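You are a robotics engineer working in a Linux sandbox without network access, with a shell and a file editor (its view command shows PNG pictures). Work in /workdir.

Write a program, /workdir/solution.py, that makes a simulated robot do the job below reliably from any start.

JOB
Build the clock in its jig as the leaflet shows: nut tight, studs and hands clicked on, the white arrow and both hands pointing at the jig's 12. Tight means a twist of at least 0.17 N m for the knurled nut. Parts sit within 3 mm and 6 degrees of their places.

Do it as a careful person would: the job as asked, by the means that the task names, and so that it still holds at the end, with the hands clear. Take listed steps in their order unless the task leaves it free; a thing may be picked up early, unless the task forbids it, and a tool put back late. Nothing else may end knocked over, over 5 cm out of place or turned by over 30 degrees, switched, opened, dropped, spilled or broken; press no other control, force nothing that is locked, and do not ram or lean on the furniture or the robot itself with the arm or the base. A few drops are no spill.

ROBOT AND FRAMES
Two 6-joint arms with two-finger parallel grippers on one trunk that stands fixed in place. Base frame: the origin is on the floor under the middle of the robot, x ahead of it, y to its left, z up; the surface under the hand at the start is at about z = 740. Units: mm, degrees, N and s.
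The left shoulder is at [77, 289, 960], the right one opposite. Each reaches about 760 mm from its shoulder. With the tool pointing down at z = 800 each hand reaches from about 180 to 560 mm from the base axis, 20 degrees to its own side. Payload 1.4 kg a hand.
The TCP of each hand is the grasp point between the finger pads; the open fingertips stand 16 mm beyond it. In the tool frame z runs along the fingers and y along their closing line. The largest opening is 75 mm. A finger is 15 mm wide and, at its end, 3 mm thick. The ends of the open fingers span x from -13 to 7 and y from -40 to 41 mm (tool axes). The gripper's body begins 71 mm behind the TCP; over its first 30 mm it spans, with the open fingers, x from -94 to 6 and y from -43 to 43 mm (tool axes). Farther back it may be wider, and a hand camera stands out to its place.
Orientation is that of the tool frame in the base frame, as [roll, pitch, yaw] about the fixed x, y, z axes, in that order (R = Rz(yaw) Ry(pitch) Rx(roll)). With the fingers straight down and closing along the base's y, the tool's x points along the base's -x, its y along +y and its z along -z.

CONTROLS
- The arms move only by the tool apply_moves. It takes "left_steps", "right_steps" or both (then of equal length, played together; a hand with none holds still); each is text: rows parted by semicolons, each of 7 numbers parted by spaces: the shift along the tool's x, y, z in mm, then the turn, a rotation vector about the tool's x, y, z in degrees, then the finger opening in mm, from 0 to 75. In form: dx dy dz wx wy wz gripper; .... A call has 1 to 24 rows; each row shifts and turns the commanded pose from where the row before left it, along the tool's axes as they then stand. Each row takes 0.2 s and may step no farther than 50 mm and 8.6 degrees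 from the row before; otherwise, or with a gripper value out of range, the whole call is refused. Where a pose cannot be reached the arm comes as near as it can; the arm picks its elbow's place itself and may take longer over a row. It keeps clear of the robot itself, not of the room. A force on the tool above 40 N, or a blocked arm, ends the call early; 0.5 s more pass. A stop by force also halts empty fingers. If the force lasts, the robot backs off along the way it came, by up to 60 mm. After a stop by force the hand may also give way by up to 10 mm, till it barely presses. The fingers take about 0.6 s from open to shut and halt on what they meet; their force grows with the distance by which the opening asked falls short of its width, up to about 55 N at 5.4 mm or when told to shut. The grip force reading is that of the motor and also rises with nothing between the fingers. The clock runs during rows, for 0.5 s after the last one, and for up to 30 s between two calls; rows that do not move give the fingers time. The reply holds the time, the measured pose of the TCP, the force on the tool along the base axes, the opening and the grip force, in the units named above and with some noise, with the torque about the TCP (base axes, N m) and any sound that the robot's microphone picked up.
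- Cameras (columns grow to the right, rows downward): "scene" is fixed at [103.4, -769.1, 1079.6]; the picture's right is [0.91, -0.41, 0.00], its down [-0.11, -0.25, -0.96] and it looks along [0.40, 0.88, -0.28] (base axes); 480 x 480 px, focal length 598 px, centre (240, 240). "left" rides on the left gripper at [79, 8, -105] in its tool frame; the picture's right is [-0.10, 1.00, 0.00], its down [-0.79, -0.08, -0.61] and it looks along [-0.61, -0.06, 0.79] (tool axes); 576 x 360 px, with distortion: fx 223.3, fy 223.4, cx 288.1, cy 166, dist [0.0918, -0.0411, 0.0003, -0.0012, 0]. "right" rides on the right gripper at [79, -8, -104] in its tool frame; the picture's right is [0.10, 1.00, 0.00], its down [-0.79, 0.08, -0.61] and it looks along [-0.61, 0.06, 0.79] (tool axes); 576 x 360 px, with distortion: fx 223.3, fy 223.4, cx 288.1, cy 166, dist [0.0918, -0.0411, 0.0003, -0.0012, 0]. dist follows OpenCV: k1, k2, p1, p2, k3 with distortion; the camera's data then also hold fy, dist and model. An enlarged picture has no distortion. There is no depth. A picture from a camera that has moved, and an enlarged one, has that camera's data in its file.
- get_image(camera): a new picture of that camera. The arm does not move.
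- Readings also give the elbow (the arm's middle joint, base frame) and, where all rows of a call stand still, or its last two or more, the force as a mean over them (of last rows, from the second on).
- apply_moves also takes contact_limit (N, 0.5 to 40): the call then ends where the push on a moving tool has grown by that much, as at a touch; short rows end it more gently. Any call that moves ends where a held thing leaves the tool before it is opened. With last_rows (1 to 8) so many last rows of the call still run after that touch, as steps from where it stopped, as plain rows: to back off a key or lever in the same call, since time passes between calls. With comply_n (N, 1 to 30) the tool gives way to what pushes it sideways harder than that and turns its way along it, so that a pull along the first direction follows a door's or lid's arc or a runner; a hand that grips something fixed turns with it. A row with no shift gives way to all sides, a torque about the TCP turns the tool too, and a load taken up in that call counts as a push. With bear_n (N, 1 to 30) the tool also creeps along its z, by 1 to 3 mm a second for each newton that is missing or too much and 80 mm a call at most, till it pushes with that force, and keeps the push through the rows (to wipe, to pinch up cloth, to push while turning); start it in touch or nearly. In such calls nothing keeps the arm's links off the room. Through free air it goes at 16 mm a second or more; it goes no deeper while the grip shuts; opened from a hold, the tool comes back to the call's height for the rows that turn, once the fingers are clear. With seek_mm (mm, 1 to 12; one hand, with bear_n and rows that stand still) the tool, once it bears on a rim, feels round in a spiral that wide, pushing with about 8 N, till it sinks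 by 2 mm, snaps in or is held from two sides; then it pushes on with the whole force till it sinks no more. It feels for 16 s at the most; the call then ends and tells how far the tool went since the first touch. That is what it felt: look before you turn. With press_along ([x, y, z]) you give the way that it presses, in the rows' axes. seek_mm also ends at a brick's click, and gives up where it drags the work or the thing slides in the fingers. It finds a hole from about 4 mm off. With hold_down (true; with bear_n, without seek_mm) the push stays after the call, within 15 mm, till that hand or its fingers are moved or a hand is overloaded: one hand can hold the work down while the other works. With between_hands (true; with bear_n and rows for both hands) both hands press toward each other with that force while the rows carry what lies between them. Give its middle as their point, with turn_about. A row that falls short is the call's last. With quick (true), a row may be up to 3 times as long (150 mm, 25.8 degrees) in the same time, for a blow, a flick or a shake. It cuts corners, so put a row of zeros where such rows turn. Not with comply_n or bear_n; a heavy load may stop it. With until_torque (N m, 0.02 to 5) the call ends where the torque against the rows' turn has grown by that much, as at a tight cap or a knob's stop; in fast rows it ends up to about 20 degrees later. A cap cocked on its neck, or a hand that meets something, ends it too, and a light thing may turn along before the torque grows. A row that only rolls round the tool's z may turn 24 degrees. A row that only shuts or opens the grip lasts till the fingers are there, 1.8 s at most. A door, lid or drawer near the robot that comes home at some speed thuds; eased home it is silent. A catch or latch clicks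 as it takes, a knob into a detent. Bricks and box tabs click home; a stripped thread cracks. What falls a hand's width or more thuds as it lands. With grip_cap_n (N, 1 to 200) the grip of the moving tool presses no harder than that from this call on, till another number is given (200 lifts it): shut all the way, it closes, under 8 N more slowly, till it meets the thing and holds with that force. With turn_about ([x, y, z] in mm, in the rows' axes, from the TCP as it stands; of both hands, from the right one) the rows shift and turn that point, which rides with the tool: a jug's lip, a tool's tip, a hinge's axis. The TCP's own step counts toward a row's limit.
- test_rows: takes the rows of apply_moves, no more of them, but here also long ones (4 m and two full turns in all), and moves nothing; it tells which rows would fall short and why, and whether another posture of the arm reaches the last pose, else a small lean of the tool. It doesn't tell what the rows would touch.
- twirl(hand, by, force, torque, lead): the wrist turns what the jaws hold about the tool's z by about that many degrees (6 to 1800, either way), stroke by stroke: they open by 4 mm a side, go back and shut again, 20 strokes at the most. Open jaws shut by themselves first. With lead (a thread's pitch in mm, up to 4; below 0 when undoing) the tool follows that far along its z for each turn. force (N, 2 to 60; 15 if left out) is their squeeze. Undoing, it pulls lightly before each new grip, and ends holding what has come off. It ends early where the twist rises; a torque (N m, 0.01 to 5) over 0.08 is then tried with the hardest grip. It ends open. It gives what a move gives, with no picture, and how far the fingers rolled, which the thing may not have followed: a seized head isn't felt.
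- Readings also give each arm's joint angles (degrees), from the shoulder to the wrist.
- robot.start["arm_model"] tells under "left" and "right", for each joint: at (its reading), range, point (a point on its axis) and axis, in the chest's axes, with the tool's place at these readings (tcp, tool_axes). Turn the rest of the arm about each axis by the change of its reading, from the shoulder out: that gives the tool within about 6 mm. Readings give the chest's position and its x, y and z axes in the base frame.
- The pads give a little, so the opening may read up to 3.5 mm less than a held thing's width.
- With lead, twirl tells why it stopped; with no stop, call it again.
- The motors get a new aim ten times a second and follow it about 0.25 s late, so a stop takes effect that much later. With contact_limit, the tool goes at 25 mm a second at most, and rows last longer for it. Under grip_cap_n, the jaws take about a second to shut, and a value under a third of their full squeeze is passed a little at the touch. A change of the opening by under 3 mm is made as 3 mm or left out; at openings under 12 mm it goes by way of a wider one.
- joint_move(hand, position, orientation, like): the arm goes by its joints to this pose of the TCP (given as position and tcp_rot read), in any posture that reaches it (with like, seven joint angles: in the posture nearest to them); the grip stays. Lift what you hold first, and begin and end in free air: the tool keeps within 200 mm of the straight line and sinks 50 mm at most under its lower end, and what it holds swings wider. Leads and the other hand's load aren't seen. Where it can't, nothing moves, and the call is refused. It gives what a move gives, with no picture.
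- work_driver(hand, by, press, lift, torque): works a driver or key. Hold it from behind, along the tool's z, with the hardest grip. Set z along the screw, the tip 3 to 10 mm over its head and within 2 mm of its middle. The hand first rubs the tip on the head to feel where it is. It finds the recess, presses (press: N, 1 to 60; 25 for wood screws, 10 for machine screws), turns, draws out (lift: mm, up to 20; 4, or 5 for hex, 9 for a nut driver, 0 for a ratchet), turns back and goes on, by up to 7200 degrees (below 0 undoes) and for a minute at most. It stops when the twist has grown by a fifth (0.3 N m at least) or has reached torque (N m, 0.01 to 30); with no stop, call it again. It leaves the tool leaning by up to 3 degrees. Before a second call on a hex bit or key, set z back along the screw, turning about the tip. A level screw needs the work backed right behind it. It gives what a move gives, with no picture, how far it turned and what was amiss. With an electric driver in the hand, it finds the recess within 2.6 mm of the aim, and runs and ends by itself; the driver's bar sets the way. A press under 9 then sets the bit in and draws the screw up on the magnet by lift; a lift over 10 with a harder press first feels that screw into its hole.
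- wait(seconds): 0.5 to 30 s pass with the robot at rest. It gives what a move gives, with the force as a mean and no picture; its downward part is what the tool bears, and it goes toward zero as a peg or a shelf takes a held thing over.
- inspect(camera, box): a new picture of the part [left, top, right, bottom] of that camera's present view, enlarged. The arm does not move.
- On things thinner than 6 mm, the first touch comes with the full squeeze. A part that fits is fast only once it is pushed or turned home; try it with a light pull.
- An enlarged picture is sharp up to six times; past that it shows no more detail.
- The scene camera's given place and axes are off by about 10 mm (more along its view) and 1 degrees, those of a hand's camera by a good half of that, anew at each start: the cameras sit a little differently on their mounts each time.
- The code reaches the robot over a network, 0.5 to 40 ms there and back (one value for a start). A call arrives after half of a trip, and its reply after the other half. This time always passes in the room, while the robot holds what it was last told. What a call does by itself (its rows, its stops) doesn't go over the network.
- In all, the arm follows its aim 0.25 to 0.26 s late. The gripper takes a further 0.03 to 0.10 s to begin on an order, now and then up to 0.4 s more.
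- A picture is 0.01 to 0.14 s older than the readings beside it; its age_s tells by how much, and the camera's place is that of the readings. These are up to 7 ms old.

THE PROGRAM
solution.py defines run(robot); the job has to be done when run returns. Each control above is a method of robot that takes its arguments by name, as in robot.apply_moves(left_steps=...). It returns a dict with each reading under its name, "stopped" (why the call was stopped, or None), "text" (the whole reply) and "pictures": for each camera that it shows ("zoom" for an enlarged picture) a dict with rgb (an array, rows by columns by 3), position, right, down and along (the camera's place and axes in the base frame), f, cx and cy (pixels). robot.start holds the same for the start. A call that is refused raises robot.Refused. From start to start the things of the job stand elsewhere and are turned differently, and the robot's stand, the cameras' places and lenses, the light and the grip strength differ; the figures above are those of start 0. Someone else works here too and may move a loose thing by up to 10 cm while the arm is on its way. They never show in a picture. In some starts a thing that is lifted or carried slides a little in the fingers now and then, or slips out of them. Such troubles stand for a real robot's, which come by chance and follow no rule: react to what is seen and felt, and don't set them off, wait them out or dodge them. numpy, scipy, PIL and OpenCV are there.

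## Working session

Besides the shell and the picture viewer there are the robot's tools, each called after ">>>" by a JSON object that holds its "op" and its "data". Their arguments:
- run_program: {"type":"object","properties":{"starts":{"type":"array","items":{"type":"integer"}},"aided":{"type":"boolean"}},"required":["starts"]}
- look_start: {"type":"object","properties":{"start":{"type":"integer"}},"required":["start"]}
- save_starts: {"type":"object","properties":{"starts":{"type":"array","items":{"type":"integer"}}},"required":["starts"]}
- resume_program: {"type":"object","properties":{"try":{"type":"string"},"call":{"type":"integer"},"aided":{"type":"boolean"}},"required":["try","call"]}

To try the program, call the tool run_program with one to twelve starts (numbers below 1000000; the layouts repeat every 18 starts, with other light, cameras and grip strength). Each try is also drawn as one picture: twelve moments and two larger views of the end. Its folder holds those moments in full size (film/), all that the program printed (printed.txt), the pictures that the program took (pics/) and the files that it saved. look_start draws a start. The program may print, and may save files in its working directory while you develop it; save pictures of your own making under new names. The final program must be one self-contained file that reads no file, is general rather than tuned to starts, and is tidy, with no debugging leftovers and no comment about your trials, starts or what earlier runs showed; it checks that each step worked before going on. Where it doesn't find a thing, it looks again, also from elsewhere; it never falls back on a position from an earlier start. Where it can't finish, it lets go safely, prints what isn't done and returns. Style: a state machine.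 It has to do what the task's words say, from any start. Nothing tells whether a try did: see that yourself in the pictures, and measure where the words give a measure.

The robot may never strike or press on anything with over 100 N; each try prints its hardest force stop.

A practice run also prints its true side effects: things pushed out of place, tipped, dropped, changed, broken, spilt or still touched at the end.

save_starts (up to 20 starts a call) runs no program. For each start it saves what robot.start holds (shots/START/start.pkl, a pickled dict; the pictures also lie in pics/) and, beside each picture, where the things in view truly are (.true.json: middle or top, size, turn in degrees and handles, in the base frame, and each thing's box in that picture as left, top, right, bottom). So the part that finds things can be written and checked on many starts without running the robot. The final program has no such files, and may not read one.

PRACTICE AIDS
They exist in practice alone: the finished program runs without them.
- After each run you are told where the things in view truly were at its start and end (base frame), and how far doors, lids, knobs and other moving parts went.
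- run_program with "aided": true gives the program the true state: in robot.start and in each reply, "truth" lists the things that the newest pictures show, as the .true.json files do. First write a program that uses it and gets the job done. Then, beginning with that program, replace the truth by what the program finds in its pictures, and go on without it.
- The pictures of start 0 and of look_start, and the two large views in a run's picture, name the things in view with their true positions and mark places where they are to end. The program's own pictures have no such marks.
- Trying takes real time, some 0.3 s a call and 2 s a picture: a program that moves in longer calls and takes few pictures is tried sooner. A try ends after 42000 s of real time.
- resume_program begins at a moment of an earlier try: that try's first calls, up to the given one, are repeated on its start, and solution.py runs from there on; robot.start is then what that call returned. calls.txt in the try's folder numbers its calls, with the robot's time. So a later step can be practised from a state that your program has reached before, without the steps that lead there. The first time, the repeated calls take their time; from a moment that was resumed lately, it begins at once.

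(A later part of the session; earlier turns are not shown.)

```bash
cd /workdir && cat src/cell.py src/parts.py src/plan.py
```

```text
# ---------------------------------------------------------------- the table and what stands on it

CARRY = TABLE + 105         # above everything that stands on the table

Landmark = collections.namedtuple('Landmark', 'shape height yaws')
LANDMARKS = {
    'tray': Landmark(TRAY, 0, range(-28, 29, 4)),
    'jig': Landmark(JIG, 0, range(0, 360, 6)),
    'face': Landmark(FACE, STAND_TOP, range(0, 30, 5)),
    'stand': Landmark(STAND, 0, range(-90, 90, 4)),
    'leaflet': Landmark(LEAFLET, 0, range(-24, 25, 3)),
}


class Displaced(Trouble):
    """A big thing is not where it was last seen."""


class Thing:
    """Something on the table, where it was last seen, and what is mounted on it."""

    def __init__(self, name, shape, pose):
        self.name, self.shape, self.pose, self.mounted = name, shape, pose, []

    def move(self, pose):
        for thing in self.mounted:
            thing.move(pose @ inverse(self.pose) @ thing.pose)
        self.pose = pose

    def distance(self, points):
        return self.shape.distance(apply(inverse(self.pose), points))


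class Cell:
    """Both arms and the things between which they move."""

    def __init__(self, robot):
        self.left, self.right = self.arms = [Arm(robot, side) for side in ('left', 'right')]
        self.calibration = Calibration(self.arms)
        self.things = []
        self.tray = self.jig = self.face = self.stand = self.leaflet = None

    def support(self, points):
        """The height of the top on which a loose part would lie at each point."""
        heights = np.full(len(points), TABLE)
        for thing in (self.tray, self.jig, self.face, self.stand):
            local = apply(inverse(thing.pose), points)
            for solid in thing.shape.solids:
                local[:, 2] = top = solid.corners[-1, 2]
                heights = np.maximum(heights, (solid.distance(local) < 0.01) * (thing.pose[2, 3] + top))
        return heights

    def clearance(self, shape, pose, but=()):
        """The least distance between this shape and anything else."""
        points = apply(pose, shape.cloud)
        least = points[:, 2].min() - TABLE
        for thing in self.things:
            near = np.linalg.norm(points - apply(thing.pose, thing.shape.middle), axis=1) < thing.shape.radius + 30
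            if near.any() and thing not in but:
                inside = shape.distance(apply(inverse(pose) @ thing.pose, thing.shape.cloud)).min()
                least = min(least, min(inside, thing.distance(points[near]).min()) - 15 * (thing is self.leaflet))
        return least

    def clear(self, arm, joints, gap, margin, but=()):
        """Whether the arm at these joints has that much room round the gripper."""
        hand = gripper(round(gap))
        own = np.vstack([apply(arm.as_read(joints), hand.cloud), apply(arm.foot @ links(joints)[3], WRIST.cloud)])
        return (PLATFORM.distance(own).min() > 9
                and self.clearance(hand, arm.pose(joints), [*but, arm.load]) >= margin
                and self.clearance(WRIST, arm.true_foot() @ links(joints + arm.errors[:6])[3]) >= 12)

    def free(self, arm, pose, gap, margin, but=()):
        joints = arm.solve(pose)
        return room(joints) >= 0 and self.clear(arm, joints, gap, margin, but)

    def take_to(self, arm, pose, floor=CARRY):
        for tuck in (0, 0.3, 0.6, 1):
            path = arm.way(pose, floor, tuck)
            if all(self.clear(arm, joints, arm.gap, 8) for joints in path[1:-2]):
                break
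        arm.travel(path)

    def park(self, arm):
        rest = shift(230, 470 * arm.outward, 990) @ pointing(45 * arm.outward, 0)
        if np.linalg.norm(at(arm.pose()) - at(rest)) > 60:
            self.take_to(arm, rest, CARRY + 20)

    def go(self, arm, pose, floor=CARRY):
        """Takes this arm to the pose, once the other one is out of its way."""
        self.park(self.right if arm is self.left else self.left)
        self.take_to(arm, pose, floor)

    def viewpoint(self, arm, point, distance, turn=0, tilt=0, roll=0):
        """A pose in which the camera faces the point, as nearly as it can from the given side."""
        straight = bearing(point - at(arm.foot))
        changes = itertools.product(range(-120, 121, 15), range(-30, 51, 5), range(0, 241, 40))
        for more_turn, more_tilt, farther in sorted(changes, key=lambda c: abs(c[0]) / 2 + abs(c[1]) + c[2] / 4):
            axes = pointing(straight + turn + more_turn, tilt + more_tilt) @ rx(roll)
            pose = shift(*point) @ axes @ shift(*(np.array([0.4, 0, -0.92]) * (distance + farther) - at(arm.mount)))
            if pose[2, 3] > CARRY and room(arm.solve_roughly(pose)) > 0 and self.free(arm, pose, OPEN, 20):
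                return pose
        raise Trouble(f'the {arm.side} camera has no view of {np.round(point)}')

    def face_toward(self, arm, point, *side):
        arm.opening = OPEN
        self.go(arm, self.viewpoint(arm, point, *side))

    def look(self, arm, shape, pose, margin, but=None):
        """A picture of this shape's place that knows which other things stand in front of it."""
        view = arm.look(apply(pose, shape.middle), 2 * (shape.radius + margin))
        for thing in self.things:
            local = inverse(thing.pose)
            points, eye = apply(local @ pose, shape.cloud), apply(local, at(view.eye))
            view.screens += [(solid, thing.pose) for solid in thing.shape.solids
                             if thing is not but and solid.hides(points, eye, 0.6).any()]
        return view

    def refit(self, arm, thing, radius=8, yaws=(0,)):
        """Where a big thing stands as this arm sees it now, which cancels what is left of its errors."""
        view = self.look(arm, thing.shape, thing.pose, radius - 0.1 * thing.shape.radius, thing)
        match = locate(view, thing.shape, [thing.pose @ rz(yaw) for yaw in yaws], radius, [4, 4, 3, 1, 1, 2], 2)
        if match.score < 0.42 or match.seen < 0.2:
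            raise Displaced(f'the {thing.name} is not where it was')
        thing.move(level(match.pose, thing.pose[2, 3]))
        return match.pose


# ---------------------------------------------------------------- survey

def sight_fingers(cell, arm):
    """Finds how the camera sits on its mount from a picture of the open fingers."""
    arm.opening = OPEN
    for x, y in ((330, 330), (380, 150), (300, 430)):
        cell.go(arm, shift(x, y * arm.outward, CARRY + 50) @ pointing(0, 0))
        view = arm.look(apply(arm.pose(), [7, 0, 0]), 85, masked=False)
        guesses = [shift(*view.eye[:3, 2] * depth) @ view.tool for depth in range(-21, 22, 3)]
        match = locate(view, OPEN_FINGERS, guesses, 20, ERROR_SPREAD[6:12], slide=view.eye)
        if match.score > 0.62:
            return cell.calibration.add(view, None, match)
    raise Trouble(f'the {arm.side} camera does not make out its fingers')


def discover(cell, arm, name, near, but=None):
    """Looks over the table, from one place after another, till the landmark shows."""
    shape, height, yaws = LANDMARKS[name]
    spread = [20, 20, 3, 0.5, 0.5, 5] if shape in (LEAFLET, STAND) else [20, 20, 15, 4, 4, 5]
    for x, y, turn in ((0, 0, 0), (-60, -130, 20), (-60, 130, -20), (90, 0, 50), (0, -300, 0), (0, 300, 0)):
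        spot = shift(near[0] + x, near[1] + y, TABLE + height)
        cell.face_toward(arm, at(spot), 430, turn, 20 * (shape is LEAFLET))
        view = cell.look(arm, shape, spot, 1000, but)
        match = locate(view, shape, [spot @ rz(yaw) for yaw in yaws], 200, spread, 10)
        view = cell.look(arm, shape, match.pose, 10, but)
        match = best_of(fit(view, shape, match.pose @ rz(yaw), spread, (12, 10, 8, 6, 4, 3, 2, 2))
                        for yaw in range(0, 360, 90 if shape is JIG else 360))
        if match.score > (0.45 if shape is LEAFLET else 0.55) and match.seen > 0.6:
            return view, match
    raise Trouble(f'the {name} is nowhere to be seen')


def add_landmark(cell, arm, name, near):
    view, match = discover(cell, arm, name, near)
    thing = Thing(name, LANDMARKS[name].shape, level(match.pose, TABLE + LANDMARKS[name].height))
    cell.things.append(thing)
    if thing.shape not in (LEAFLET, STAND):
        cell.calibration.add(view, thing, match)
    return thing


def sight(cell, arm, thing, *sides):
    """More pictures of a landmark, to calibrate the arm by; each side is distance, turn, tilt and roll."""
    for side in sides:
        middle = apply(thing.pose, thing.shape.middle / 2)
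        cell.face_toward(arm, middle, *side)
        view = arm.look(middle, 250)
        match = locate(view, thing.shape, [thing.pose @ rz(yaw) for yaw in (0, -4, -2, 2, 4)], 45, [10, 10, 10, 3, 3, 3])
        match = fit(view, thing.shape, match.pose, [10, 10, 10, 3, 3, 3])
        if match.score > 0.55 and match.seen > 0.5:
            cell.calibration.add(view, thing, match)


def survey(cell):
    """Finds the landmarks, working outward from the jig, and calibrates both arms on them."""
    left, right = cell.arms
    cell.things, cell.calibration = [], Calibration(cell.arms)
    for arm in cell.arms:
        arm.anchor()
    sight_fingers(cell, left)
    cell.jig = add_landmark(cell, left, 'jig', at(left.foot) + [440, -110, 0])
    sight(cell, left, cell.jig, (330, 40, 10))
    cell.face = add_landmark(cell, left, 'face', at(cell.jig.pose) + [-40, 320, 0])
    cell.leaflet = add_landmark(cell, left, 'leaflet', at(cell.jig.pose) + [200, 0, 0])
    sight(cell, left, cell.face, (230, 80, 0, 10), (280, -30, -15, -10), (220, -70, 25))
    cell.stand = add_landmark(cell, left, 'stand', at(cell.face.pose))
    sight(cell, left, cell.jig, (230, -90, 5, 10), (220, -20, 30, -10), (300, 10, -15), (230, 90, 15))
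    cell.tray = add_landmark(cell, left, 'tray', at(cell.jig.pose) + [-100, -280, 0])
    sight(cell, left, cell.tray, (240, 60, 10), (240, -50, 20))
    sight_fingers(cell, right)
    view, match = discover(cell, right, 'tray', at(cell.tray.pose), cell.tray)
    cell.calibration.add(view, cell.tray, match)
    sight(cell, right, cell.tray, (300, 50, 10), (230, 100, 5, 10), (260, 20, -20, -10), (220, -30, 25), (230, -95, 10))
    sight(cell, right, cell.jig, (260, -40, 20), (260, 40, 20))
    for arm in cell.arms:
        if cell.calibration.agreeing(arm) < 6:
            raise Trouble(f'the pictures of the {arm.side} camera do not agree')


# ---------------------------------------------------------------- loose parts

@dataclasses.dataclass(eq=False)
class Kind:
    name: str
    shape: Shape
    colour: tuple           # in Lab
    width: float            # between the fingers
    low: float              # height of the fingertips above its underside
    squeeze: float
    entry: float            # how far above its seat it first meets the hole or the shaft
    count: int = 1
    leans: tuple = (0,)     # the ways in which it can lie
    pointed: bool = False   # it has a 12 of its own
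    snaps: bool = False

    @property
    def body(self):
        return self.shape.solids[0].corners

    @property
    def opening(self):
        return self.width + 14

    def stances(self):
        """Its poses on a flat top, with the middle of its body over the origin."""
        poses = [rz(yaw) @ ry(lean) @ shift(*-self.body.mean(axis=0)) for lean in self.leans
                 for yaw in range(0, 360, 8 if self.pointed else 20 if lean % 180 else 360)]
        return [raised(pose, -lowest(pose, self.shape.corners)) for pose in poses]

    def has_colour(self, tint, leeway=1.0):
        chroma, wanted = np.hypot(*tint[1:]), np.hypot(*self.colour[1:])
        if wanted < 20:
            return chroma < 17 * leeway and abs(tint[0] - self.colour[0]) < 50 * leeway
        return chroma > 0.45 * wanted / leeway and abs(bearing(tint[1:]) - bearing(self.colour[1:])) < 22 * leeway


WHITE, BRASS = (100, 0, 2), (80, 0, 54)
MOVEMENTS = Kind('movement', MOVEMENT, (15, 0, -2), 8, 23, 50, NEST_TOP - PLATE_TOP, pointed=True)
GASKETS = Kind('gasket', GASKET, (50, 0, -8), 26.5, -3, 15, 40)
WASHERS = Kind('washer', WASHER, BRASS, 24, -3.5, 20, 30)
NUTS = Kind('nut', NUT, WHITE, 21.5, 2.5, 40, 22, leans=(0, 90))
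QUARTER_STUDS = Kind('quarter stud', QUARTER_STUD, BRASS, 16, 2.5, 40, PEG, 4, (0, 40, 90, 180), snaps=True)
HOUR_STUDS = Kind('hour stud', HOUR_STUD, WHITE, 12, 2.5, 40, PEG, 8, (0, 50, 90, 180), snaps=True)
HOUR_HANDS = Kind('hour hand', HOUR_HAND, (68, 30, 46), 15, 3, 40, 17, pointed=True, snaps=True)
MINUTE_HANDS = Kind('minute hand', MINUTE_HAND, (92, -22, 68), 15, 3, 40, 8, pointed=True, snaps=True)
STUDS = (QUARTER_STUDS, HOUR_STUDS)
KINDS = (MOVEMENTS, HOUR_HANDS, MINUTE_HANDS, GASKETS, WASHERS, NUTS, *STUDS)


class Part(Thing):
    def __init__(self, kind, match):
        super().__init__(kind.name, kind.shape, match.pose)
        self.kind, self.score, self.seated = kind, match.score, False

    def middle(self):
        return apply(self.pose, self.kind.body.mean(axis=0))


class Finder:
    """Finds the loose parts, and tells how each one lies."""

    def __init__(self, cell):
        self.cell = cell
        self.sides = itertools.cycle([(0, -10), (50, 5), (-50, 5)])

    def parts(self, kind):
        return [thing for thing in self.cell.things if thing.shape is kind.shape]

    def guesses(self, kind, spot):
        cell = self.cell
        poses = [shift(*spot[:2], cell.support([spot])[0]) @ stance for stance in kind.stances()]
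        holes = [cell.tray.pose @ hole for hole in RACK_HOLES] + [cell.face.pose @ hole for hole in FACE_HOLES]
        for hole in holes:
            if kind in STUDS and apart(at(hole), spot) < 9:
                poses[0] = shift(*spot[:2], hole[2, 3])
        return poses

    def recognise(self, arm, kind, spot, radius, part=None):
        """The best fit of a part of this kind near the spot, if it is good enough."""
        guesses = ([part.pose] if part else []) + self.guesses(kind, spot)
        view = self.cell.look(arm, kind.shape, guesses[0], radius + 8 + 30 * kind.pointed, part)
        spread = [4, 4, 5, 8, 8, 6] if kind is MOVEMENTS else [4, 4, 1, 0.3, 0.3, 6]
        step = max(1.1, radius / 13)
        starts = scan(view, kind.shape, guesses, radius, step, 5, SAME)
        starts += [start for guess in (*guesses[:2], guesses[-1]) for start in scan(view, kind.shape, [guess], radius, step, 1, SAME)]
        match = max((fit(view, kind.shape, start, spread) for start in starts + guesses[:1]),
                    key=lambda match: match.evidence * match.score * (1 - 0.25 * (25 < lean_of(match.pose) < 65)))
        if kind is MOVEMENTS:
            pose = fit(view, kind.shape, match.pose, spread, (20, 15, 10, 7, 5, 3)).pose
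            match = fit(view, kind.shape, view.facing(pose, LETTERING, 90, Shape(SHAFT))[0], spread)
        return match if self.credible(view, kind, match, 0.4 if part else 0.7) else None

    @staticmethod
    def credible(view, kind, match, seen):
        return (match.score > (0.57 if kind.pointed else 0.48) and match.weakest > 0.3 and match.seen > seen
                and kind.has_colour(view.tint(apply(match.pose, kind.body))))

    def vacant(self, point, margin, but=None):
        return all(thing.distance([point])[0] > (margin if isinstance(thing, Part) else -1)
                   for thing in self.cell.things if thing is not but)

    def confirm(self, arm, part):
        """Looks where the part was last seen; forgets it if it is not there."""
        match = self.recognise(arm, part.kind, part.middle(), 12, part)
        if match:
            part.pose = match.pose
        if not match or not self.vacant(part.middle(), -4, part):
            self.cell.things.remove(part)
        return part in self.cell.things

    def comb(self, arm, point, kinds):
        """Takes a closer look at each spot round the point that has the colour of a missing part."""
        view = arm.look(point, 250)
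        view.cover(LEAFLET, self.cell.leaflet.pose, 8)
        for kind in kinds:
            size, height = np.ptp(kind.body[:, 0]) / 2, kind.body[:, 2].mean() + 2
            for pixel in view.blobs(kind.colour, (size + 2) * view.scale(point))[:16]:
                ray = np.array([view.ground(pixel, TABLE + height + rise) for rise in range(50, -1, -1)])
                spot = ray[np.argmax(self.cell.support(ray) > ray[:, 2] - height - 0.5)]
                if (len(self.parts(kind)) < kind.count + 2 * (kind in STUDS) and self.vacant(spot, 4)
                        and spot[0] > 130 and kind.has_colour(view.tint(spot + circle(0.7 * size, 0)), 1.15)):
                    match = self.recognise(arm, kind, spot, 4 + 0.7 * kind.shape.radius)
                    if match and self.vacant(Part(kind, match).middle(), 3):
                        self.cell.things.append(Part(kind, match))

    def search(self, kinds, near, enough, most=30):
        """Combs the table patch by patch, outward from the given point, till there are enough parts."""
        cell, (turn, tilt) = self.cell, next(self.sides)
        patches = [apply(cell.tray.pose, [x, y, 0]) for x in (-45, 160) for y in range(-180, 800, 200)]
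        patches += [apply(cell.tray.pose, [310, y, 0]) for y in (-180, 20)]
        patches = [[*near[:2], TABLE]] + [patch for patch in patches if apart(patch, near) > 50]
        for point in np.array(sorted(patches, key=lambda patch: apart(patch, near))[:most]):
            if not enough():
                arm = cell.left if point[1] > 20 else cell.right
                cell.face_toward(arm, point, 330, turn - bearing(point - at(arm.foot)) / 2, tilt)
                self.comb(arm, point, kinds)


# ---------------------------------------------------------------- grasps and routes

# Where a part can be left: on a flat top, or else in a hole or on the shaft of its base.
Rest = collections.namedtuple('Rest', 'pose base')
Grasp = collections.namedtuple('Grasp', 'arm rest pose')
HOVER = 35.0


def pinch(point, heading, tilt):
    """The tool's pose when its fingertips reach down to the point."""
    pose = shift(*point) @ pointing(heading, tilt) @ shift(-np.interp(tilt, [-33, 0, 50], [-4, 1.5, 7]), 0, -16)
    return raised(pose, point[2] - lowest(pose, TIP))


def stance_of(kind, pose):
    """The yaw of a part, and which of its ways of lying this is."""
    return bearing(pose[:, 1]) - 90, min(kind.leans, key=lambda lean: abs(lean - lean_of(pose)))


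def cheapest_chain(source, target, cost, goals, allowed):
    """A* over the edges from node 0 to a goal; the costly test of an edge is made only when it is used."""
    to_go = np.full(max(source.max(), target.max(), *goals) + 1, np.inf)
    to_go[goals] = 0
    for _ in range(10):
        np.minimum.at(to_go, source, cost + to_go[target])
    queue, done = [(0, 0, 0, [])], set()
    while queue:
        _, spent, node, chain = heapq.heappop(queue)
        if node not in done and (not chain or allowed(chain[-1])):
            if node in goals:
                return chain
            done.add(node)
            for edge in np.flatnonzero(source == node):
                if to_go[target[edge]] < np.inf:
                    total = spent + cost[edge]
                    heapq.heappush(queue, (total + 1.02 * to_go[target[edge]], total, target[edge], chain + [edge]))
    return None


class Planner:
    """Plans how a part gets to a seat: which arm takes it how, and where it is laid down for a new grasp."""

    TWISTS, TILTS = np.mgrid[0:360:10, -40:61:5].reshape(2, -1)
    PINCHES = np.array([pinch((0, 0, 0), *way) for way in zip(TWISTS, TILTS)])

    def __init__(self, cell):
        self.cell, self.mishaps = cell, []

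    def clearings(self, part):
        """A few flat, empty places between the things on the table."""
        cell = self.cell
        corners = np.vstack([apply(thing.pose, thing.shape.corners) for thing in (cell.tray, cell.jig, cell.stand)])
        bounds = ConvexHull(corners[:, :2]).equations
        grid = np.mgrid[260:560:15, -330:480:15, 0:1].reshape(3, -1).T.astype(float)
        around = np.vstack([circle(share * (0.5 * part.shape.radius + 21), 0, corners=16) for share in (0.3, 0.65, 1)])
        points = (grid[:, None] + around).reshape(-1, 3)
        heights = cell.support(points)
        points[:, 2] = heights + 4
        empty = (points[:, :2] @ bounds[:, :2].T + bounds[:, 2]).max(axis=1) < 0
        for thing in cell.things:
            if thing is not part and (thing is cell.leaflet or isinstance(thing, Part)):
                near = apart(points.T, at(thing.pose)) < 2 * thing.shape.radius + 15
                empty[near] &= thing.distance(points[near]) > 15
        heights, chosen = heights.reshape(len(grid), -1), []
        grid[:, 2] = heights[:, 0]
        flat = (np.ptp(heights, axis=1) < 1) & (grid[:, 2] < TABLE + BOARD_TOP + 1)
        for spot in sorted(grid[flat & empty.reshape(len(grid), -1).all(axis=1)], key=lambda s: apart(s, (370, 20))):
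            if len(chosen) < 6 and all(apart(spot, other) > 75 for other in chosen):
                chosen.append(spot)
        return chosen

    def relays(self, part):
        kind, tray, rests = part.kind, self.cell.tray, []
        stances = [rz(yaw) @ shift(-kind.shape.middle[0]) for yaw in range(0, 360, 30 if kind.pointed else 360)]
        if kind in STUDS:
            others = [thing for thing in self.cell.things if isinstance(thing, Part) and thing is not part]
            rests = [Rest(tray.pose @ hole, tray) for hole in RACK_HOLES
                     if all(apart(at(tray.pose @ hole), other.middle()) > 25 for other in others)]
            stances = [shift(z=kind.width / 2) @ rz(yaw) @ ry(90) for yaw in range(0, 360, 30)]
        return rests + [Rest(shift(*spot) @ stance, None) for spot in self.clearings(part) for stance in stances]

    def options(self, kind, arm, rest):
        """The grasps of this arm that reach the rest, as rows of twist, tilt against the part, hold and cost."""
        yaw, lean = stance_of(kind, rest.pose)
        poses = shift(*apply(rest.pose, [0, 0, kind.low])) @ rz(yaw) @ self.PINCHES
        joints = arm.solve_roughly(poses)
        space = np.minimum(room(joints), room(arm.solve_roughly(raised(poses, HOVER + kind.entry / 2))) + 2)
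        tilts = wrap(self.TILTS + np.where(self.TWISTS == 180, -lean, lean))
        askew = (self.TWISTS % 180 > 0) & (lean % 180 > 0)
        cost = np.interp(self.TILTS, [-40, -25, -10, 10, 25, 35, 45, 60], [4.5, 2, 1.3, 1, 1.2, 1.6, 2.3, 4.8])
        cost += np.maximum(14 - space, 0) / 8 + (joints[:, 4] / 70) ** 2 + (joints[:, 5] / 250) ** 2
        cost += askew * (0.5 + (self.TWISTS % 90 > 0))
        if kind.pointed and kind.snaps:     # the camera has to see the blade beside the fingers
            cost += np.interp(np.abs(wrap(self.TWISTS)), [0, 10, 40, 60, 140], [0.4, 1.5, 1.5, 0.3, 0])
        for mishap in self.mishaps:
            if apart(at(mishap), at(rest.pose)) < 35:
                cost += 1.5 * np.exp(-np.square(poses - mishap)[:, :3, :3].sum(axis=(1, 2)) / 0.3)
        holds = (36 * (arm is self.cell.right) + (askew | kind.pointed) * self.TWISTS // 10) * 72 + tilts // 5 % 72
        return np.c_[self.TWISTS, tilts, holds, cost][space > 2.5]

    def tool_pose(self, kind, rest, twist, tilt):
        yaw, lean = stance_of(kind, rest.pose)
        floor = lowest(rest.pose, kind.shape.corners)
        if kind.low < 0 and not rest.base:  # a ring on a narrow block is taken deeper
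            floor -= 8 * (np.median(self.cell.support(at(rest.pose) + circle(16, 0))) < floor - 5)
        pose = rest.pose @ pinch((0, 0, kind.low - (lean == 90)), twist, tilt)
        if lean == 180 or (lean and (twist % 180 or abs(tilt) > 80)):
            own_tilt = wrap(tilt + (lean if twist == 180 else -lean))
            pose = pinch(apply(rest.pose, kind.body.mean(axis=0)), yaw + twist, own_tilt)
        sunk = floor - lowest(pose, TIP)
        return raised(pose, sunk) if sunk > 0 or lean >= 90 or (lean and twist % 180) else pose

    def roomy(self, part, grasp):
        heights_and_gaps = [(2.5, part.kind.opening), (HOVER, part.kind.opening), (2.5, part.kind.width)]
        return all(self.cell.free(grasp.arm, raised(grasp.pose, height), gap, 0.5, [part])
                   for height, gap in heights_and_gaps + [(4.5, part.kind.opening + 4)])

    def route(self, part, goals):
        """The grasps that bring the part to one of the goals: by turns one takes it and one leaves it."""
        kind, arms = part.kind, self.cell.arms
        rests = [Rest(part.pose, None)] + goals + self.relays(part)
        tables = {(r, a): self.options(kind, arm, rest) for r, rest in enumerate(rests) for a, arm in enumerate(arms)}
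        table = np.vstack([np.c_[np.tile(key, (len(rows), 1)), rows] for key, rows in tables.items()])
        (places, sides, twists, tilts, holds), costs = table[:, :5].astype(int).T, table[:, 5]
        options = np.arange(len(table))
        edges = [(places, len(rests) + holds, costs, options)]
        for slack in range(-20, 21, 5) if len(kind.leans) > 1 else [0]:     # at a relay it may be let go aslant
            fits = places > (len(goals) if slack else 0)
            slanted = holds - holds % 72 + (holds + slack // 5) % 72
            edges.append([row[fits] for row in (len(rests) + slanted, places, costs + (slack / 18) ** 2, options)])
        source, target, cost, option = map(np.concatenate, zip(*edges))

        @functools.lru_cache(maxsize=None)
        def grasp(i):
            rest = rests[places[i]]
            found = Grasp(arms[sides[i]], rest, self.tool_pose(kind, rest, twists[i], tilts[i]))
            return found if self.roomy(part, found) else None

        chain = cheapest_chain(source, target, cost, list(range(1, len(goals) + 1)), lambda edge: grasp(option[edge]))
        if not chain:
            raise Trouble(f'no grasp brings the {kind.name} to its place')
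        return [grasp(option[edge]) for edge in chain]
```

```bash
cd /workdir && cat src/grip.py src/face.py
```

```text
# ---------------------------------------------------------------- taking and leaving a part

class Lost(Trouble):
    """The part is no longer between the fingers."""


class Grip:
    """One arm's hold on one part, from picking it up to letting it go."""

    def __init__(self, cell, part, grasp):
        self.cell, self.arm, self.part, self.kind = cell, grasp.arm, part, part.kind
        self.planned = self.held = inverse(grasp.pose) @ grasp.rest.pose
        self.askew = abs(self.planned[1, 2]) > 0.1

    def look(self, guess, radius, spread, slide, yaws=(0,)):
        axes = guess @ rz(bearing((inverse(guess) @ self.arm.pose())[:, 1]) - 90)
        view = self.cell.look(self.arm, self.kind.shape, guess, radius + 6, self.part)
        return locate(view, self.kind.shape, [guess @ rz(yaw) for yaw in yaws], radius, spread, 3, slide, axes)

    def holding(self):
        return -4 - 4 * self.askew < self.arm.gap - self.kind.width < 2 + 6 * self.askew

    def watch(self):
        """Sees how the part sits between the fingers."""
        if not self.holding():
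            raise Lost(f'the {self.kind.name} is not between the fingers')
        guess = self.arm.pose() @ self.held
        yaws = (0, -5, 5, -10, 10, -15, 15) if self.kind.pointed else (0,)
        match = self.look(guess, 6, [2, 0.3, 2, 0.5, 5, 8 * self.kind.pointed + 0.1], self.arm.camera(), yaws)
        self.part.pose = match.pose if match.score > 0.4 and match.seen > 0.15 else guess
        self.held = inverse(self.arm.pose()) @ self.part.pose

    def pick(self):
        arm, part, kind = self.arm, self.part, self.kind
        pose = part.pose @ inverse(self.planned)
        to_floor = abs(lowest(pose, TIP) - lowest(part.pose, kind.shape.corners)) < 1
        for _ in range(3):
            arm.reach(raised(pose, 2.5 * to_floor), 1.2, 2.5 if to_floor else 1.5, 3)
            match = self.look(part.pose, 4, [2, 2, 1, 0.3, 0.3, 2], SAME)
            if match.score < 0.35:
                raise Trouble(f'the {kind.name} has moved')
            part.pose, before = match.pose, pose
            pose = shift(*at(part.pose @ inverse(self.planned)) - at(pose)) @ pose
            if np.linalg.norm(at(pose) - at(before)) < 2:
                break
        if to_floor:
            arm.settle(raised(pose, -1), (0, 0, -1.5), 4)
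        arm.set_opening(0, grip_cap_n=kind.squeeze)
        if not self.holding():
            raise Lost(f'the fingers missed the {kind.name}')
        self.held = shift(*(at(inverse(arm.pose()) @ part.pose) - at(self.planned)) * [1, 0, 1]) @ self.planned
        arm.load, arm.snapped = part, False
        arm.glide(raised(pose, HOVER), 7)

    def placing(self, grasp, place):
        """The tool's pose that puts the part, as it is now held, to this place."""
        foot = [0, 0, self.kind.shape.corners[:, 2].min()]
        turned = grasp.pose @ self.planned
        pose = shift(*apply(place, foot) - apply(turned, foot)) @ turned @ inverse(self.held)
        sunk = lowest(place, self.kind.body) - min(lowest(pose @ self.held, self.kind.body), lowest(pose, TIP))
        return raised(pose, sunk)

    def lay(self, grasp):
        """Sets the part down on a flat top."""
        self.cell.go(self.arm, raised(grasp.pose, HOVER))
        self.arm.reach(raised(grasp.pose, 15), tries=1)
        self.watch()
        pose = self.placing(grasp, grasp.rest.pose)
        self.arm.reach(raised(pose, 5), tries=1)
        self.arm.settle(raised(pose, -1.5), (0, 0, -1), 4)

    def insert(self, grasp):
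        """Brings the part into its hole or onto the shaft, by eye and then by feel."""
        arm, base, height = self.arm, grasp.rest.base, self.kind.entry
        place = inverse(base.pose) @ grasp.rest.pose
        home = 3.5 if self.kind.snaps and base is not self.cell.tray else 2.0

        def sight():
            self.watch()
            pose = self.placing(grasp, self.cell.refit(arm, base) @ place)
            return pose, (arm.pose() @ self.held - pose @ self.held)[2, 3]

        self.cell.go(arm, raised(grasp.pose, height + 25))
        arm.reach(raised(grasp.pose, height + 12), tries=1)
        goal, _ = sight()
        for _ in range(5):
            arm.reach(raised(goal, height + 4), 0.8, 2.5, 3)
            before = np.inf
            while height < before - 3:
                before = height
                arm.settle(raised(goal, max(height - 8, -1.5)), swings=6)
                goal, height = sight()
                if height > max(before - 3, home):
                    arm.stir(raised(goal, height - 1), 3, 3)
                    goal, height = sight()
                if height < home or arm.snapped:
                    return goal
        raise Trouble(f'the {self.kind.name} does not find its place on the {base.name}')

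    def press(self, goal):
        """Pushes ever harder till the part is heard to snap."""
        for force in (7, 11, 15, 19, 24, 30):
            if not self.arm.snapped:
                self.arm.settle(goal, (0, 0, -force), 3)
        self.arm.settle(goal, swings=2)

    def let_go(self):
        arm = self.arm
        arm.settle(arm.pose(), swings=2)
        if arm.load:
            self.part.pose, arm.load = arm.pose() @ self.held, None
        arm.set_opening(self.kind.opening)
        arm.settle(raised(arm.pose(), HOVER), swings=4)


class Fitter:
    """Brings loose parts to their seats, one grasp at a time, and looks at the outcome of each."""

    def __init__(self, cell):
        self.cell, self.finder, self.planner = cell, Finder(cell), Planner(cell)

    def loose(self, kind):
        return [part for part in self.finder.parts(kind) if not part.seated]

    def look_for(self, kind, near, most=30):
        count = len(self.loose(kind))
        self.finder.search([kind], near, lambda: len(self.loose(kind)) > count, most)

    def misfit(self, arm, part, seat):
        """How the part lies against its seat, as a step; None if it is not seen there."""
        place = inverse(seat.base.pose) @ seat.pose
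        guess = self.cell.refit(arm, seat.base) @ place
        view = self.cell.look(arm, part.shape, guess, 12, part)
        play = 1.5 if part.kind is MOVEMENTS else 0.1
        match = best_of(fit(view, part.shape, raised(guess, height) @ rz(yaw), [play, play, 2, play, play, 4])
                        for height in (0, 2, -2, 4) for yaw in ((0, -5, 5) if part.kind.pointed else (0,)))
        return to_step(inverse(guess) @ match.pose) if match.score > 0.4 else None

    def is_seated(self, arm, part, seat):
        step = self.misfit(arm, part, seat)
        if part.kind.snaps and arm.snapped:
            return True
        return step is not None and step[2] < (0.7 if part.kind.snaps else 2.5) and np.hypot(*step[3:5]) < 3.5

    def transfer(self, part, take, leave):
        """One grasp: takes the part from where it lies and leaves it at the next rest."""
        grip = Grip(self.cell, part, take)
        try:
            grip.pick()
            if leave.rest.base is None:
                grip.lay(leave)
            else:
                goal = grip.insert(leave)
                if part.kind.snaps and leave.rest.base is not self.cell.tray:
                    grip.press(goal)
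        except Trouble as trouble:
            print(f'Trying again: {trouble}.')
            self.planner.mishaps.append(leave.pose if take.arm.load else take.pose)
            if take.arm.load and grip.holding():
                grip.lay(take)
            grip.let_go()
            if isinstance(trouble, Displaced):
                raise
            return False
        grip.let_go()
        return True

    def install(self, kind, base, places):
        """Seats one part of this kind at one of the places on the base; returns which."""
        cell, part = self.cell, None
        for _ in range(14):
            if part not in cell.things:
                if not self.loose(kind):
                    self.look_for(kind, part.middle() if part else at(cell.tray.pose))
                if not self.loose(kind):
                    raise Trouble(f'no loose {kind.name} is to be seen')
                part = max(self.loose(kind), key=lambda part: part.score - lean_of(part.pose) / 300)
            goals = [Rest(base.pose @ place, base) for place in places]
            take, leave = self.planner.route(part, goals)[:2]
            arm, expected = take.arm, part.pose
            arm.opening = kind.opening
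            cell.go(arm, raised(take.pose, HOVER))
            arm.reach(raised(take.pose, HOVER - 10), tries=1)
            if self.finder.confirm(arm, part) and alike(kind, part.pose, expected):
                placed = self.transfer(part, take, leave)
                for index, goal in enumerate(goals):
                    if placed and goal is leave.rest and self.is_seated(arm, part, Rest(base.pose @ places[index], base)):
                        part.pose, part.seated = base.pose @ places[index], True
                        base.mounted.append(part)
                        return part, index
                self.finder.confirm(arm, part)
            if part not in cell.things:
                self.look_for(kind, part.middle(), 3)
        raise Trouble(f'a {kind.name} does not get to its place')


def alike(kind, pose, other):
    """Whether a grasp that was planned for one pose of a part serves for the other."""
    axes = [0, 2] if kind.pointed else [2]
    return np.linalg.norm(at(pose) - at(other)) < 7 and np.abs(pose - other)[:3, axes].max() < 0.2


# ---------------------------------------------------------------- the face

def rim_grasp(side):
    """The tool's pose against the face when it holds the rim, with the camera to this side."""
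    return shift(-84, 0, FACE_TOP / 2) @ ry(90) @ rz(90 * side)


def view_face(cell, arm):
    """Looks at the face from above till its arrow shows; returns its pose as seen."""
    face = cell.face
    for turn, tilt in ((0, -10), (45, 0), (-45, 0), (80, 10), (-80, 10)):
        cell.face_toward(arm, at(face.pose), 340, turn, tilt)
        view = cell.look(arm, FACE, face.pose, 50, face)
        match = locate(view, FACE, [face.pose @ rz(yaw) for yaw in range(0, 30, 3)], 110, [10, 10, 5, 3, 3, 3])
        view = cell.look(arm, FACE, match.pose, -25, face)
        pose, contrast = view.facing(fit(view, FACE, match.pose, [5, 5, 5, 3, 3, 3]).pose, ARROW, 30)
        match = best_of([fit(view, FACE, pose, [5, 5, 5, 3, 3, 3])])
        if match.score > 0.5 and contrast > 8:
            face.move(level(match.pose, face.pose[2, 3]))
            return match.pose
    raise Trouble('the arrow of the face is not to be seen')


class FaceCarrier:
    """Carries the face by its rim in the left hand, while the right camera guides it onto the shaft."""

    def __init__(self, cell, movement):
        self.cell, self.arm, self.movement, self.held = cell, cell.left, movement, None

    def best_hold(self, centre, side, pitches, gap, lift):
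        """The best heading and pitch at which the hand can hold the face there, come, go and lift."""
        cell, arm, found = self.cell, self.arm, []
        for heading, (rank, pitch) in itertools.product(range(-140, 141, 4), enumerate(pitches)):
            frame = shift(*centre) @ rz(heading)
            on_stand = centre[2] < TABLE + STAND_TOP + 10
            pose = frame @ (shift(-84) @ ry(pitch) @ shift(84) if on_stand else ry(pitch)) @ rim_grasp(side)
            poses = np.array([pose, pose @ shift(z=-48), raised(pose, lift), raised(pose @ shift(z=-48), 70)])
            space = room(arm.solve_roughly(poses)).min()
            if space > 2 and (on_stand or heading < 25):
                found.append((min(space, 16) - 1.5 * rank - abs(heading + 40) / 40, poses))
        for merit, poses in sorted(found, key=lambda entry: -entry[0]):
            if all(cell.free(arm, pose, gap, 3, [cell.face]) for pose in poses):
                return merit, poses[0]
        return -np.inf, None

    def plan(self):
        ways = []
        for side in BOTH:
            first, take = self.best_hold(at(self.cell.face.pose), side, (14, 11, 17, 8), 26, 130)
            second, leave = self.best_hold(apply(self.movement.pose, THREAD_TOP * UP), side, (6, 8, 4, 10, 12), 14, 80)
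            ways.append((first + second, side, take, leave))
        merit, side, take, leave = max(ways, key=lambda way: way[0])
        if merit == -np.inf:
            raise Trouble('no grasp brings the face to the jig')
        self.held = inverse(rim_grasp(side)) @ rz(yaw_of(self.cell.face.pose) - bearing(take[:, 2]))
        return take, leave

    def watch(self):
        """Sees with the right camera where the face truly hangs."""
        if not 4 < self.arm.gap < 8:
            raise Lost('the face is not between the fingers')
        guess = self.arm.pose() @ self.held
        view = self.cell.right.look(at(guess), 190)
        view.cover(gripper(6), self.arm.pose(), 4)
        match = locate(view, FACE, [guess @ rz(yaw) for yaw in (0, -4, 4, -8, 8, -12, 12)], 30, [5, 5, 5, 3, 3, 3])
        match = fit(view, FACE, match.pose, [5, 5, 5, 3, 3, 3], (14, 10, 7, 5, 3, 2, 2))
        if match.score < 0.42:
            raise Trouble('the right camera does not make out the face')
        self.held = inverse(self.arm.pose()) @ match.pose

    def take(self, pose):
        cell, arm = self.cell, self.arm
        arm.opening = 26
        cell.take_to(arm, raised(pose @ shift(z=-48), 25))
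        arm.reach(pose @ shift(z=-48), tries=1)
        before = cell.face.pose
        pose = cell.refit(arm, cell.face, 14) @ inverse(before) @ pose
        arm.reach(pose @ shift(z=-40), 3, 2, 2)
        arm.glide(pose, 6)
        arm.settle(pose, swings=5)
        arm.set_opening(0, grip_cap_n=200)
        if not 4 < arm.gap < 8:
            raise Lost('the fingers missed the face')
        arm.load = cell.face

    def carry(self, pose):
        arm = self.arm
        arm.glide(raised(arm.pose(), TABLE + 170 - arm.pose()[2, 3]), 8)
        goal = arm.solve(pose)
        arm.travel(list(np.linspace(arm.aim, goal, 3 + int(np.abs(goal - arm.aim).max() / 3))))

    def thread(self, pose, shaft):
        """Lowers the face over the shaft till it sits on the thread."""
        arm = self.arm

        def over(height):
            return shift(*apply(shaft, height * UP) - at(pose @ self.held)) @ pose

        def offset():
            self.watch()
            return apply(inverse(shaft), at(arm.pose() @ self.held))

        arm.reach(raised(pose, 45), tries=1)
        self.watch()
        for _ in range(4):
            for _ in range(4):
                arm.reach(over(PIN_TOP + 8), 1, 3, 2)
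                if np.hypot(*offset()[:2]) < 1.4:
                    break
            arm.settle(over(THREAD_TOP + 2))
            if offset()[2] < PIPE_TOP + 3:
                arm.settle(over(THREAD_TOP - 6), (0, 0, -1))
                if offset()[2] > THREAD_TOP - 2:
                    arm.stir(over(THREAD_TOP - 4), 1, 2)
                return
        raise Trouble('the face does not go onto the shaft')

    def let_go(self):
        arm = self.arm
        arm.settle(arm.pose(), swings=2)
        if arm.load:
            self.cell.face.pose, arm.load = level(arm.pose() @ self.held, TABLE + STAND_TOP), None
        arm.set_opening(14)
        arm.glide(arm.pose() @ shift(z=-48), 4)
        arm.glide(raised(arm.pose(), 80))

    def transfer(self):
        cell, right, movement = self.cell, self.cell.right, self.movement
        take, leave = self.plan()
        cell.face_toward(right, apply(movement.pose, 40 * UP), 400, 30, 20)
        place = inverse(cell.jig.pose) @ movement.pose
        guess = cell.refit(right, cell.jig) @ place
        view = cell.look(right, MOVEMENT, guess, 10, movement)
        shaft = locate(view, MOVEMENT, [guess], 3, [1, 1, 0.1, 0.05, 0.05, 2]).pose
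        try:
            self.take(take)
            self.carry(raised(leave, 80))
            self.thread(leave, shaft)
        except Trouble:
            if self.arm.load and self.arm.gap > 4:
                self.carry(raised(take, 130))
                self.arm.glide(raised(take, 15), 6)
            raise
        finally:
            self.let_go()


def nudge_face(cell, turn):
    """Turns the face on its shaft by drawing the side of the shut fingers along its rim."""
    arm, centre, ways = cell.left, shift(*at(cell.face.pose)), []
    angles = np.linspace(-turn / 2, turn / 2, 4 + int(abs(turn) / 3))
    for middle, heading, tilt in itertools.product(range(0, 360, 10), (90, -90), (0, 15, 30)):
        finger = pinch((104.5, 0, -4), heading, tilt)
        space = room(arm.solve_roughly(np.array([centre @ rz(middle + a) @ finger for a in angles[[0, -1]]]))).min()
        ways.append((min(space, 25) - tilt / 2 - apart(at(centre @ rz(middle) @ finger), at(arm.foot)) / 50, middle, finger))
    for _, middle, finger in sorted(ways, key=lambda way: -way[0]):
        frames = [centre @ rz(middle + angle) for angle in angles]
        if all(cell.free(arm, frame @ shift(5) @ finger, 0, 8, [cell.face]) for frame in frames[::2] + frames[-1:]):
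            break
    else:
        raise Trouble('the fingers do not get at the rim of the face')
    pushes = [-2.6 * frame[:3, 0] for frame in frames]
    arm.set_opening(0, grip_cap_n=20)
    cell.go(arm, frames[0] @ shift(10, 0, 30) @ finger)
    arm.reach(frames[0] @ shift(6) @ finger, 2, 2, 2)
    arm.settle(frames[0] @ finger, pushes[0], 4)
    path = [arm.solve(frame @ finger) + arm.bias for frame in frames]
    swing = arm.swing(path[0]) / 2
    arm.send([joints + arm.lean(joints, push) + swing * (-1) ** i for i, (joints, push) in enumerate(zip(path, pushes))])
    arm.settle(frames[-1] @ finger, pushes[-1], 4)
    arm.settle(frames[-1] @ shift(10) @ finger, swings=2)
    arm.glide(frames[-1] @ shift(10, 0, 60) @ finger)


# ---------------------------------------------------------------- the nut

TIGHT = 0.35                # N m; twice what is asked, as the reading holds some friction


def nut_stroke(cell, nut, point):
    """The arm and the poses of the longest easy stroke, clockwise round the nut."""
    ways = []
    for arm, tilt in itertools.product(cell.arms, range(0, 46, 5)):
        headings = bearing(point - at(arm.foot)) + np.arange(120, -121, -7.5)
        poses = np.array([pinch(point, heading, tilt) for heading in headings])
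        easy = room(arm.solve_roughly(poses)) > 5
        easy[easy] = [cell.free(arm, pose, NUTS.opening, 2, [nut]) for pose in poses[easy]]
        for good, run in itertools.groupby(range(len(poses)), key=lambda i: easy[i]):
            run = list(run)
            spare = max(0, len(run) - 25) // 2
            ways += [(min(len(run), 25) - abs(tilt - 10) / 5, arm, poses[run[spare:spare + 25]])] * int(good)
    if not ways:
        raise Trouble('no hand gets at the nut')
    return max(ways, key=lambda way: way[0])[1:]


def tighten_nut(cell, nut, washer):
    """Runs the nut down stroke by stroke, till it bears on the washer and stops the wrist twice."""
    seat = inverse(cell.face.pose) @ raised(washer.pose, 2)
    nut.pose = cell.face.pose @ seat
    arm, poses = nut_stroke(cell, nut, at(nut.pose) + 4 * UP)
    middle = poses[len(poses) // 2]
    arm.opening = NUTS.opening
    cell.go(arm, raised(middle, HOVER))
    arm.reach(middle, tries=1)
    stops, back = 0, poses[len(poses) // 2::-1]
    for _ in range(round(3600 / 7.5 / len(poses)) + 2):
        arm.send([arm.solve(pose) + arm.bias for pose in back])
        arm.reach(poses[0], 2, 2.5, 2)
        arm.set_opening(0, grip_cap_n=45)
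        if abs(arm.gap - NUTS.width) > 3:
            raise Trouble('the fingers missed the nut')
        path = [arm.solve(pose) + arm.bias for pose in poses[1:]]
        try:
            arm.send([joints + arm.lean(joints, (0, 0, -2)) for joints in path], until_torque=TIGHT)
            stops, back = 0, poses[::-1]
        except Trouble as trouble:
            if 'torque' not in str(trouble):
                raise
            stops, back = stops + 1, poses[np.abs(poses - arm.pose())[:, :3, :3].sum(axis=(1, 2)).argmin()::-1]
        arm.set_opening(NUTS.opening)
        if stops >= 2:
            arm.settle(raised(arm.pose(), HOVER), swings=4)
            return arm
    raise Trouble('the nut does not get tight')
```

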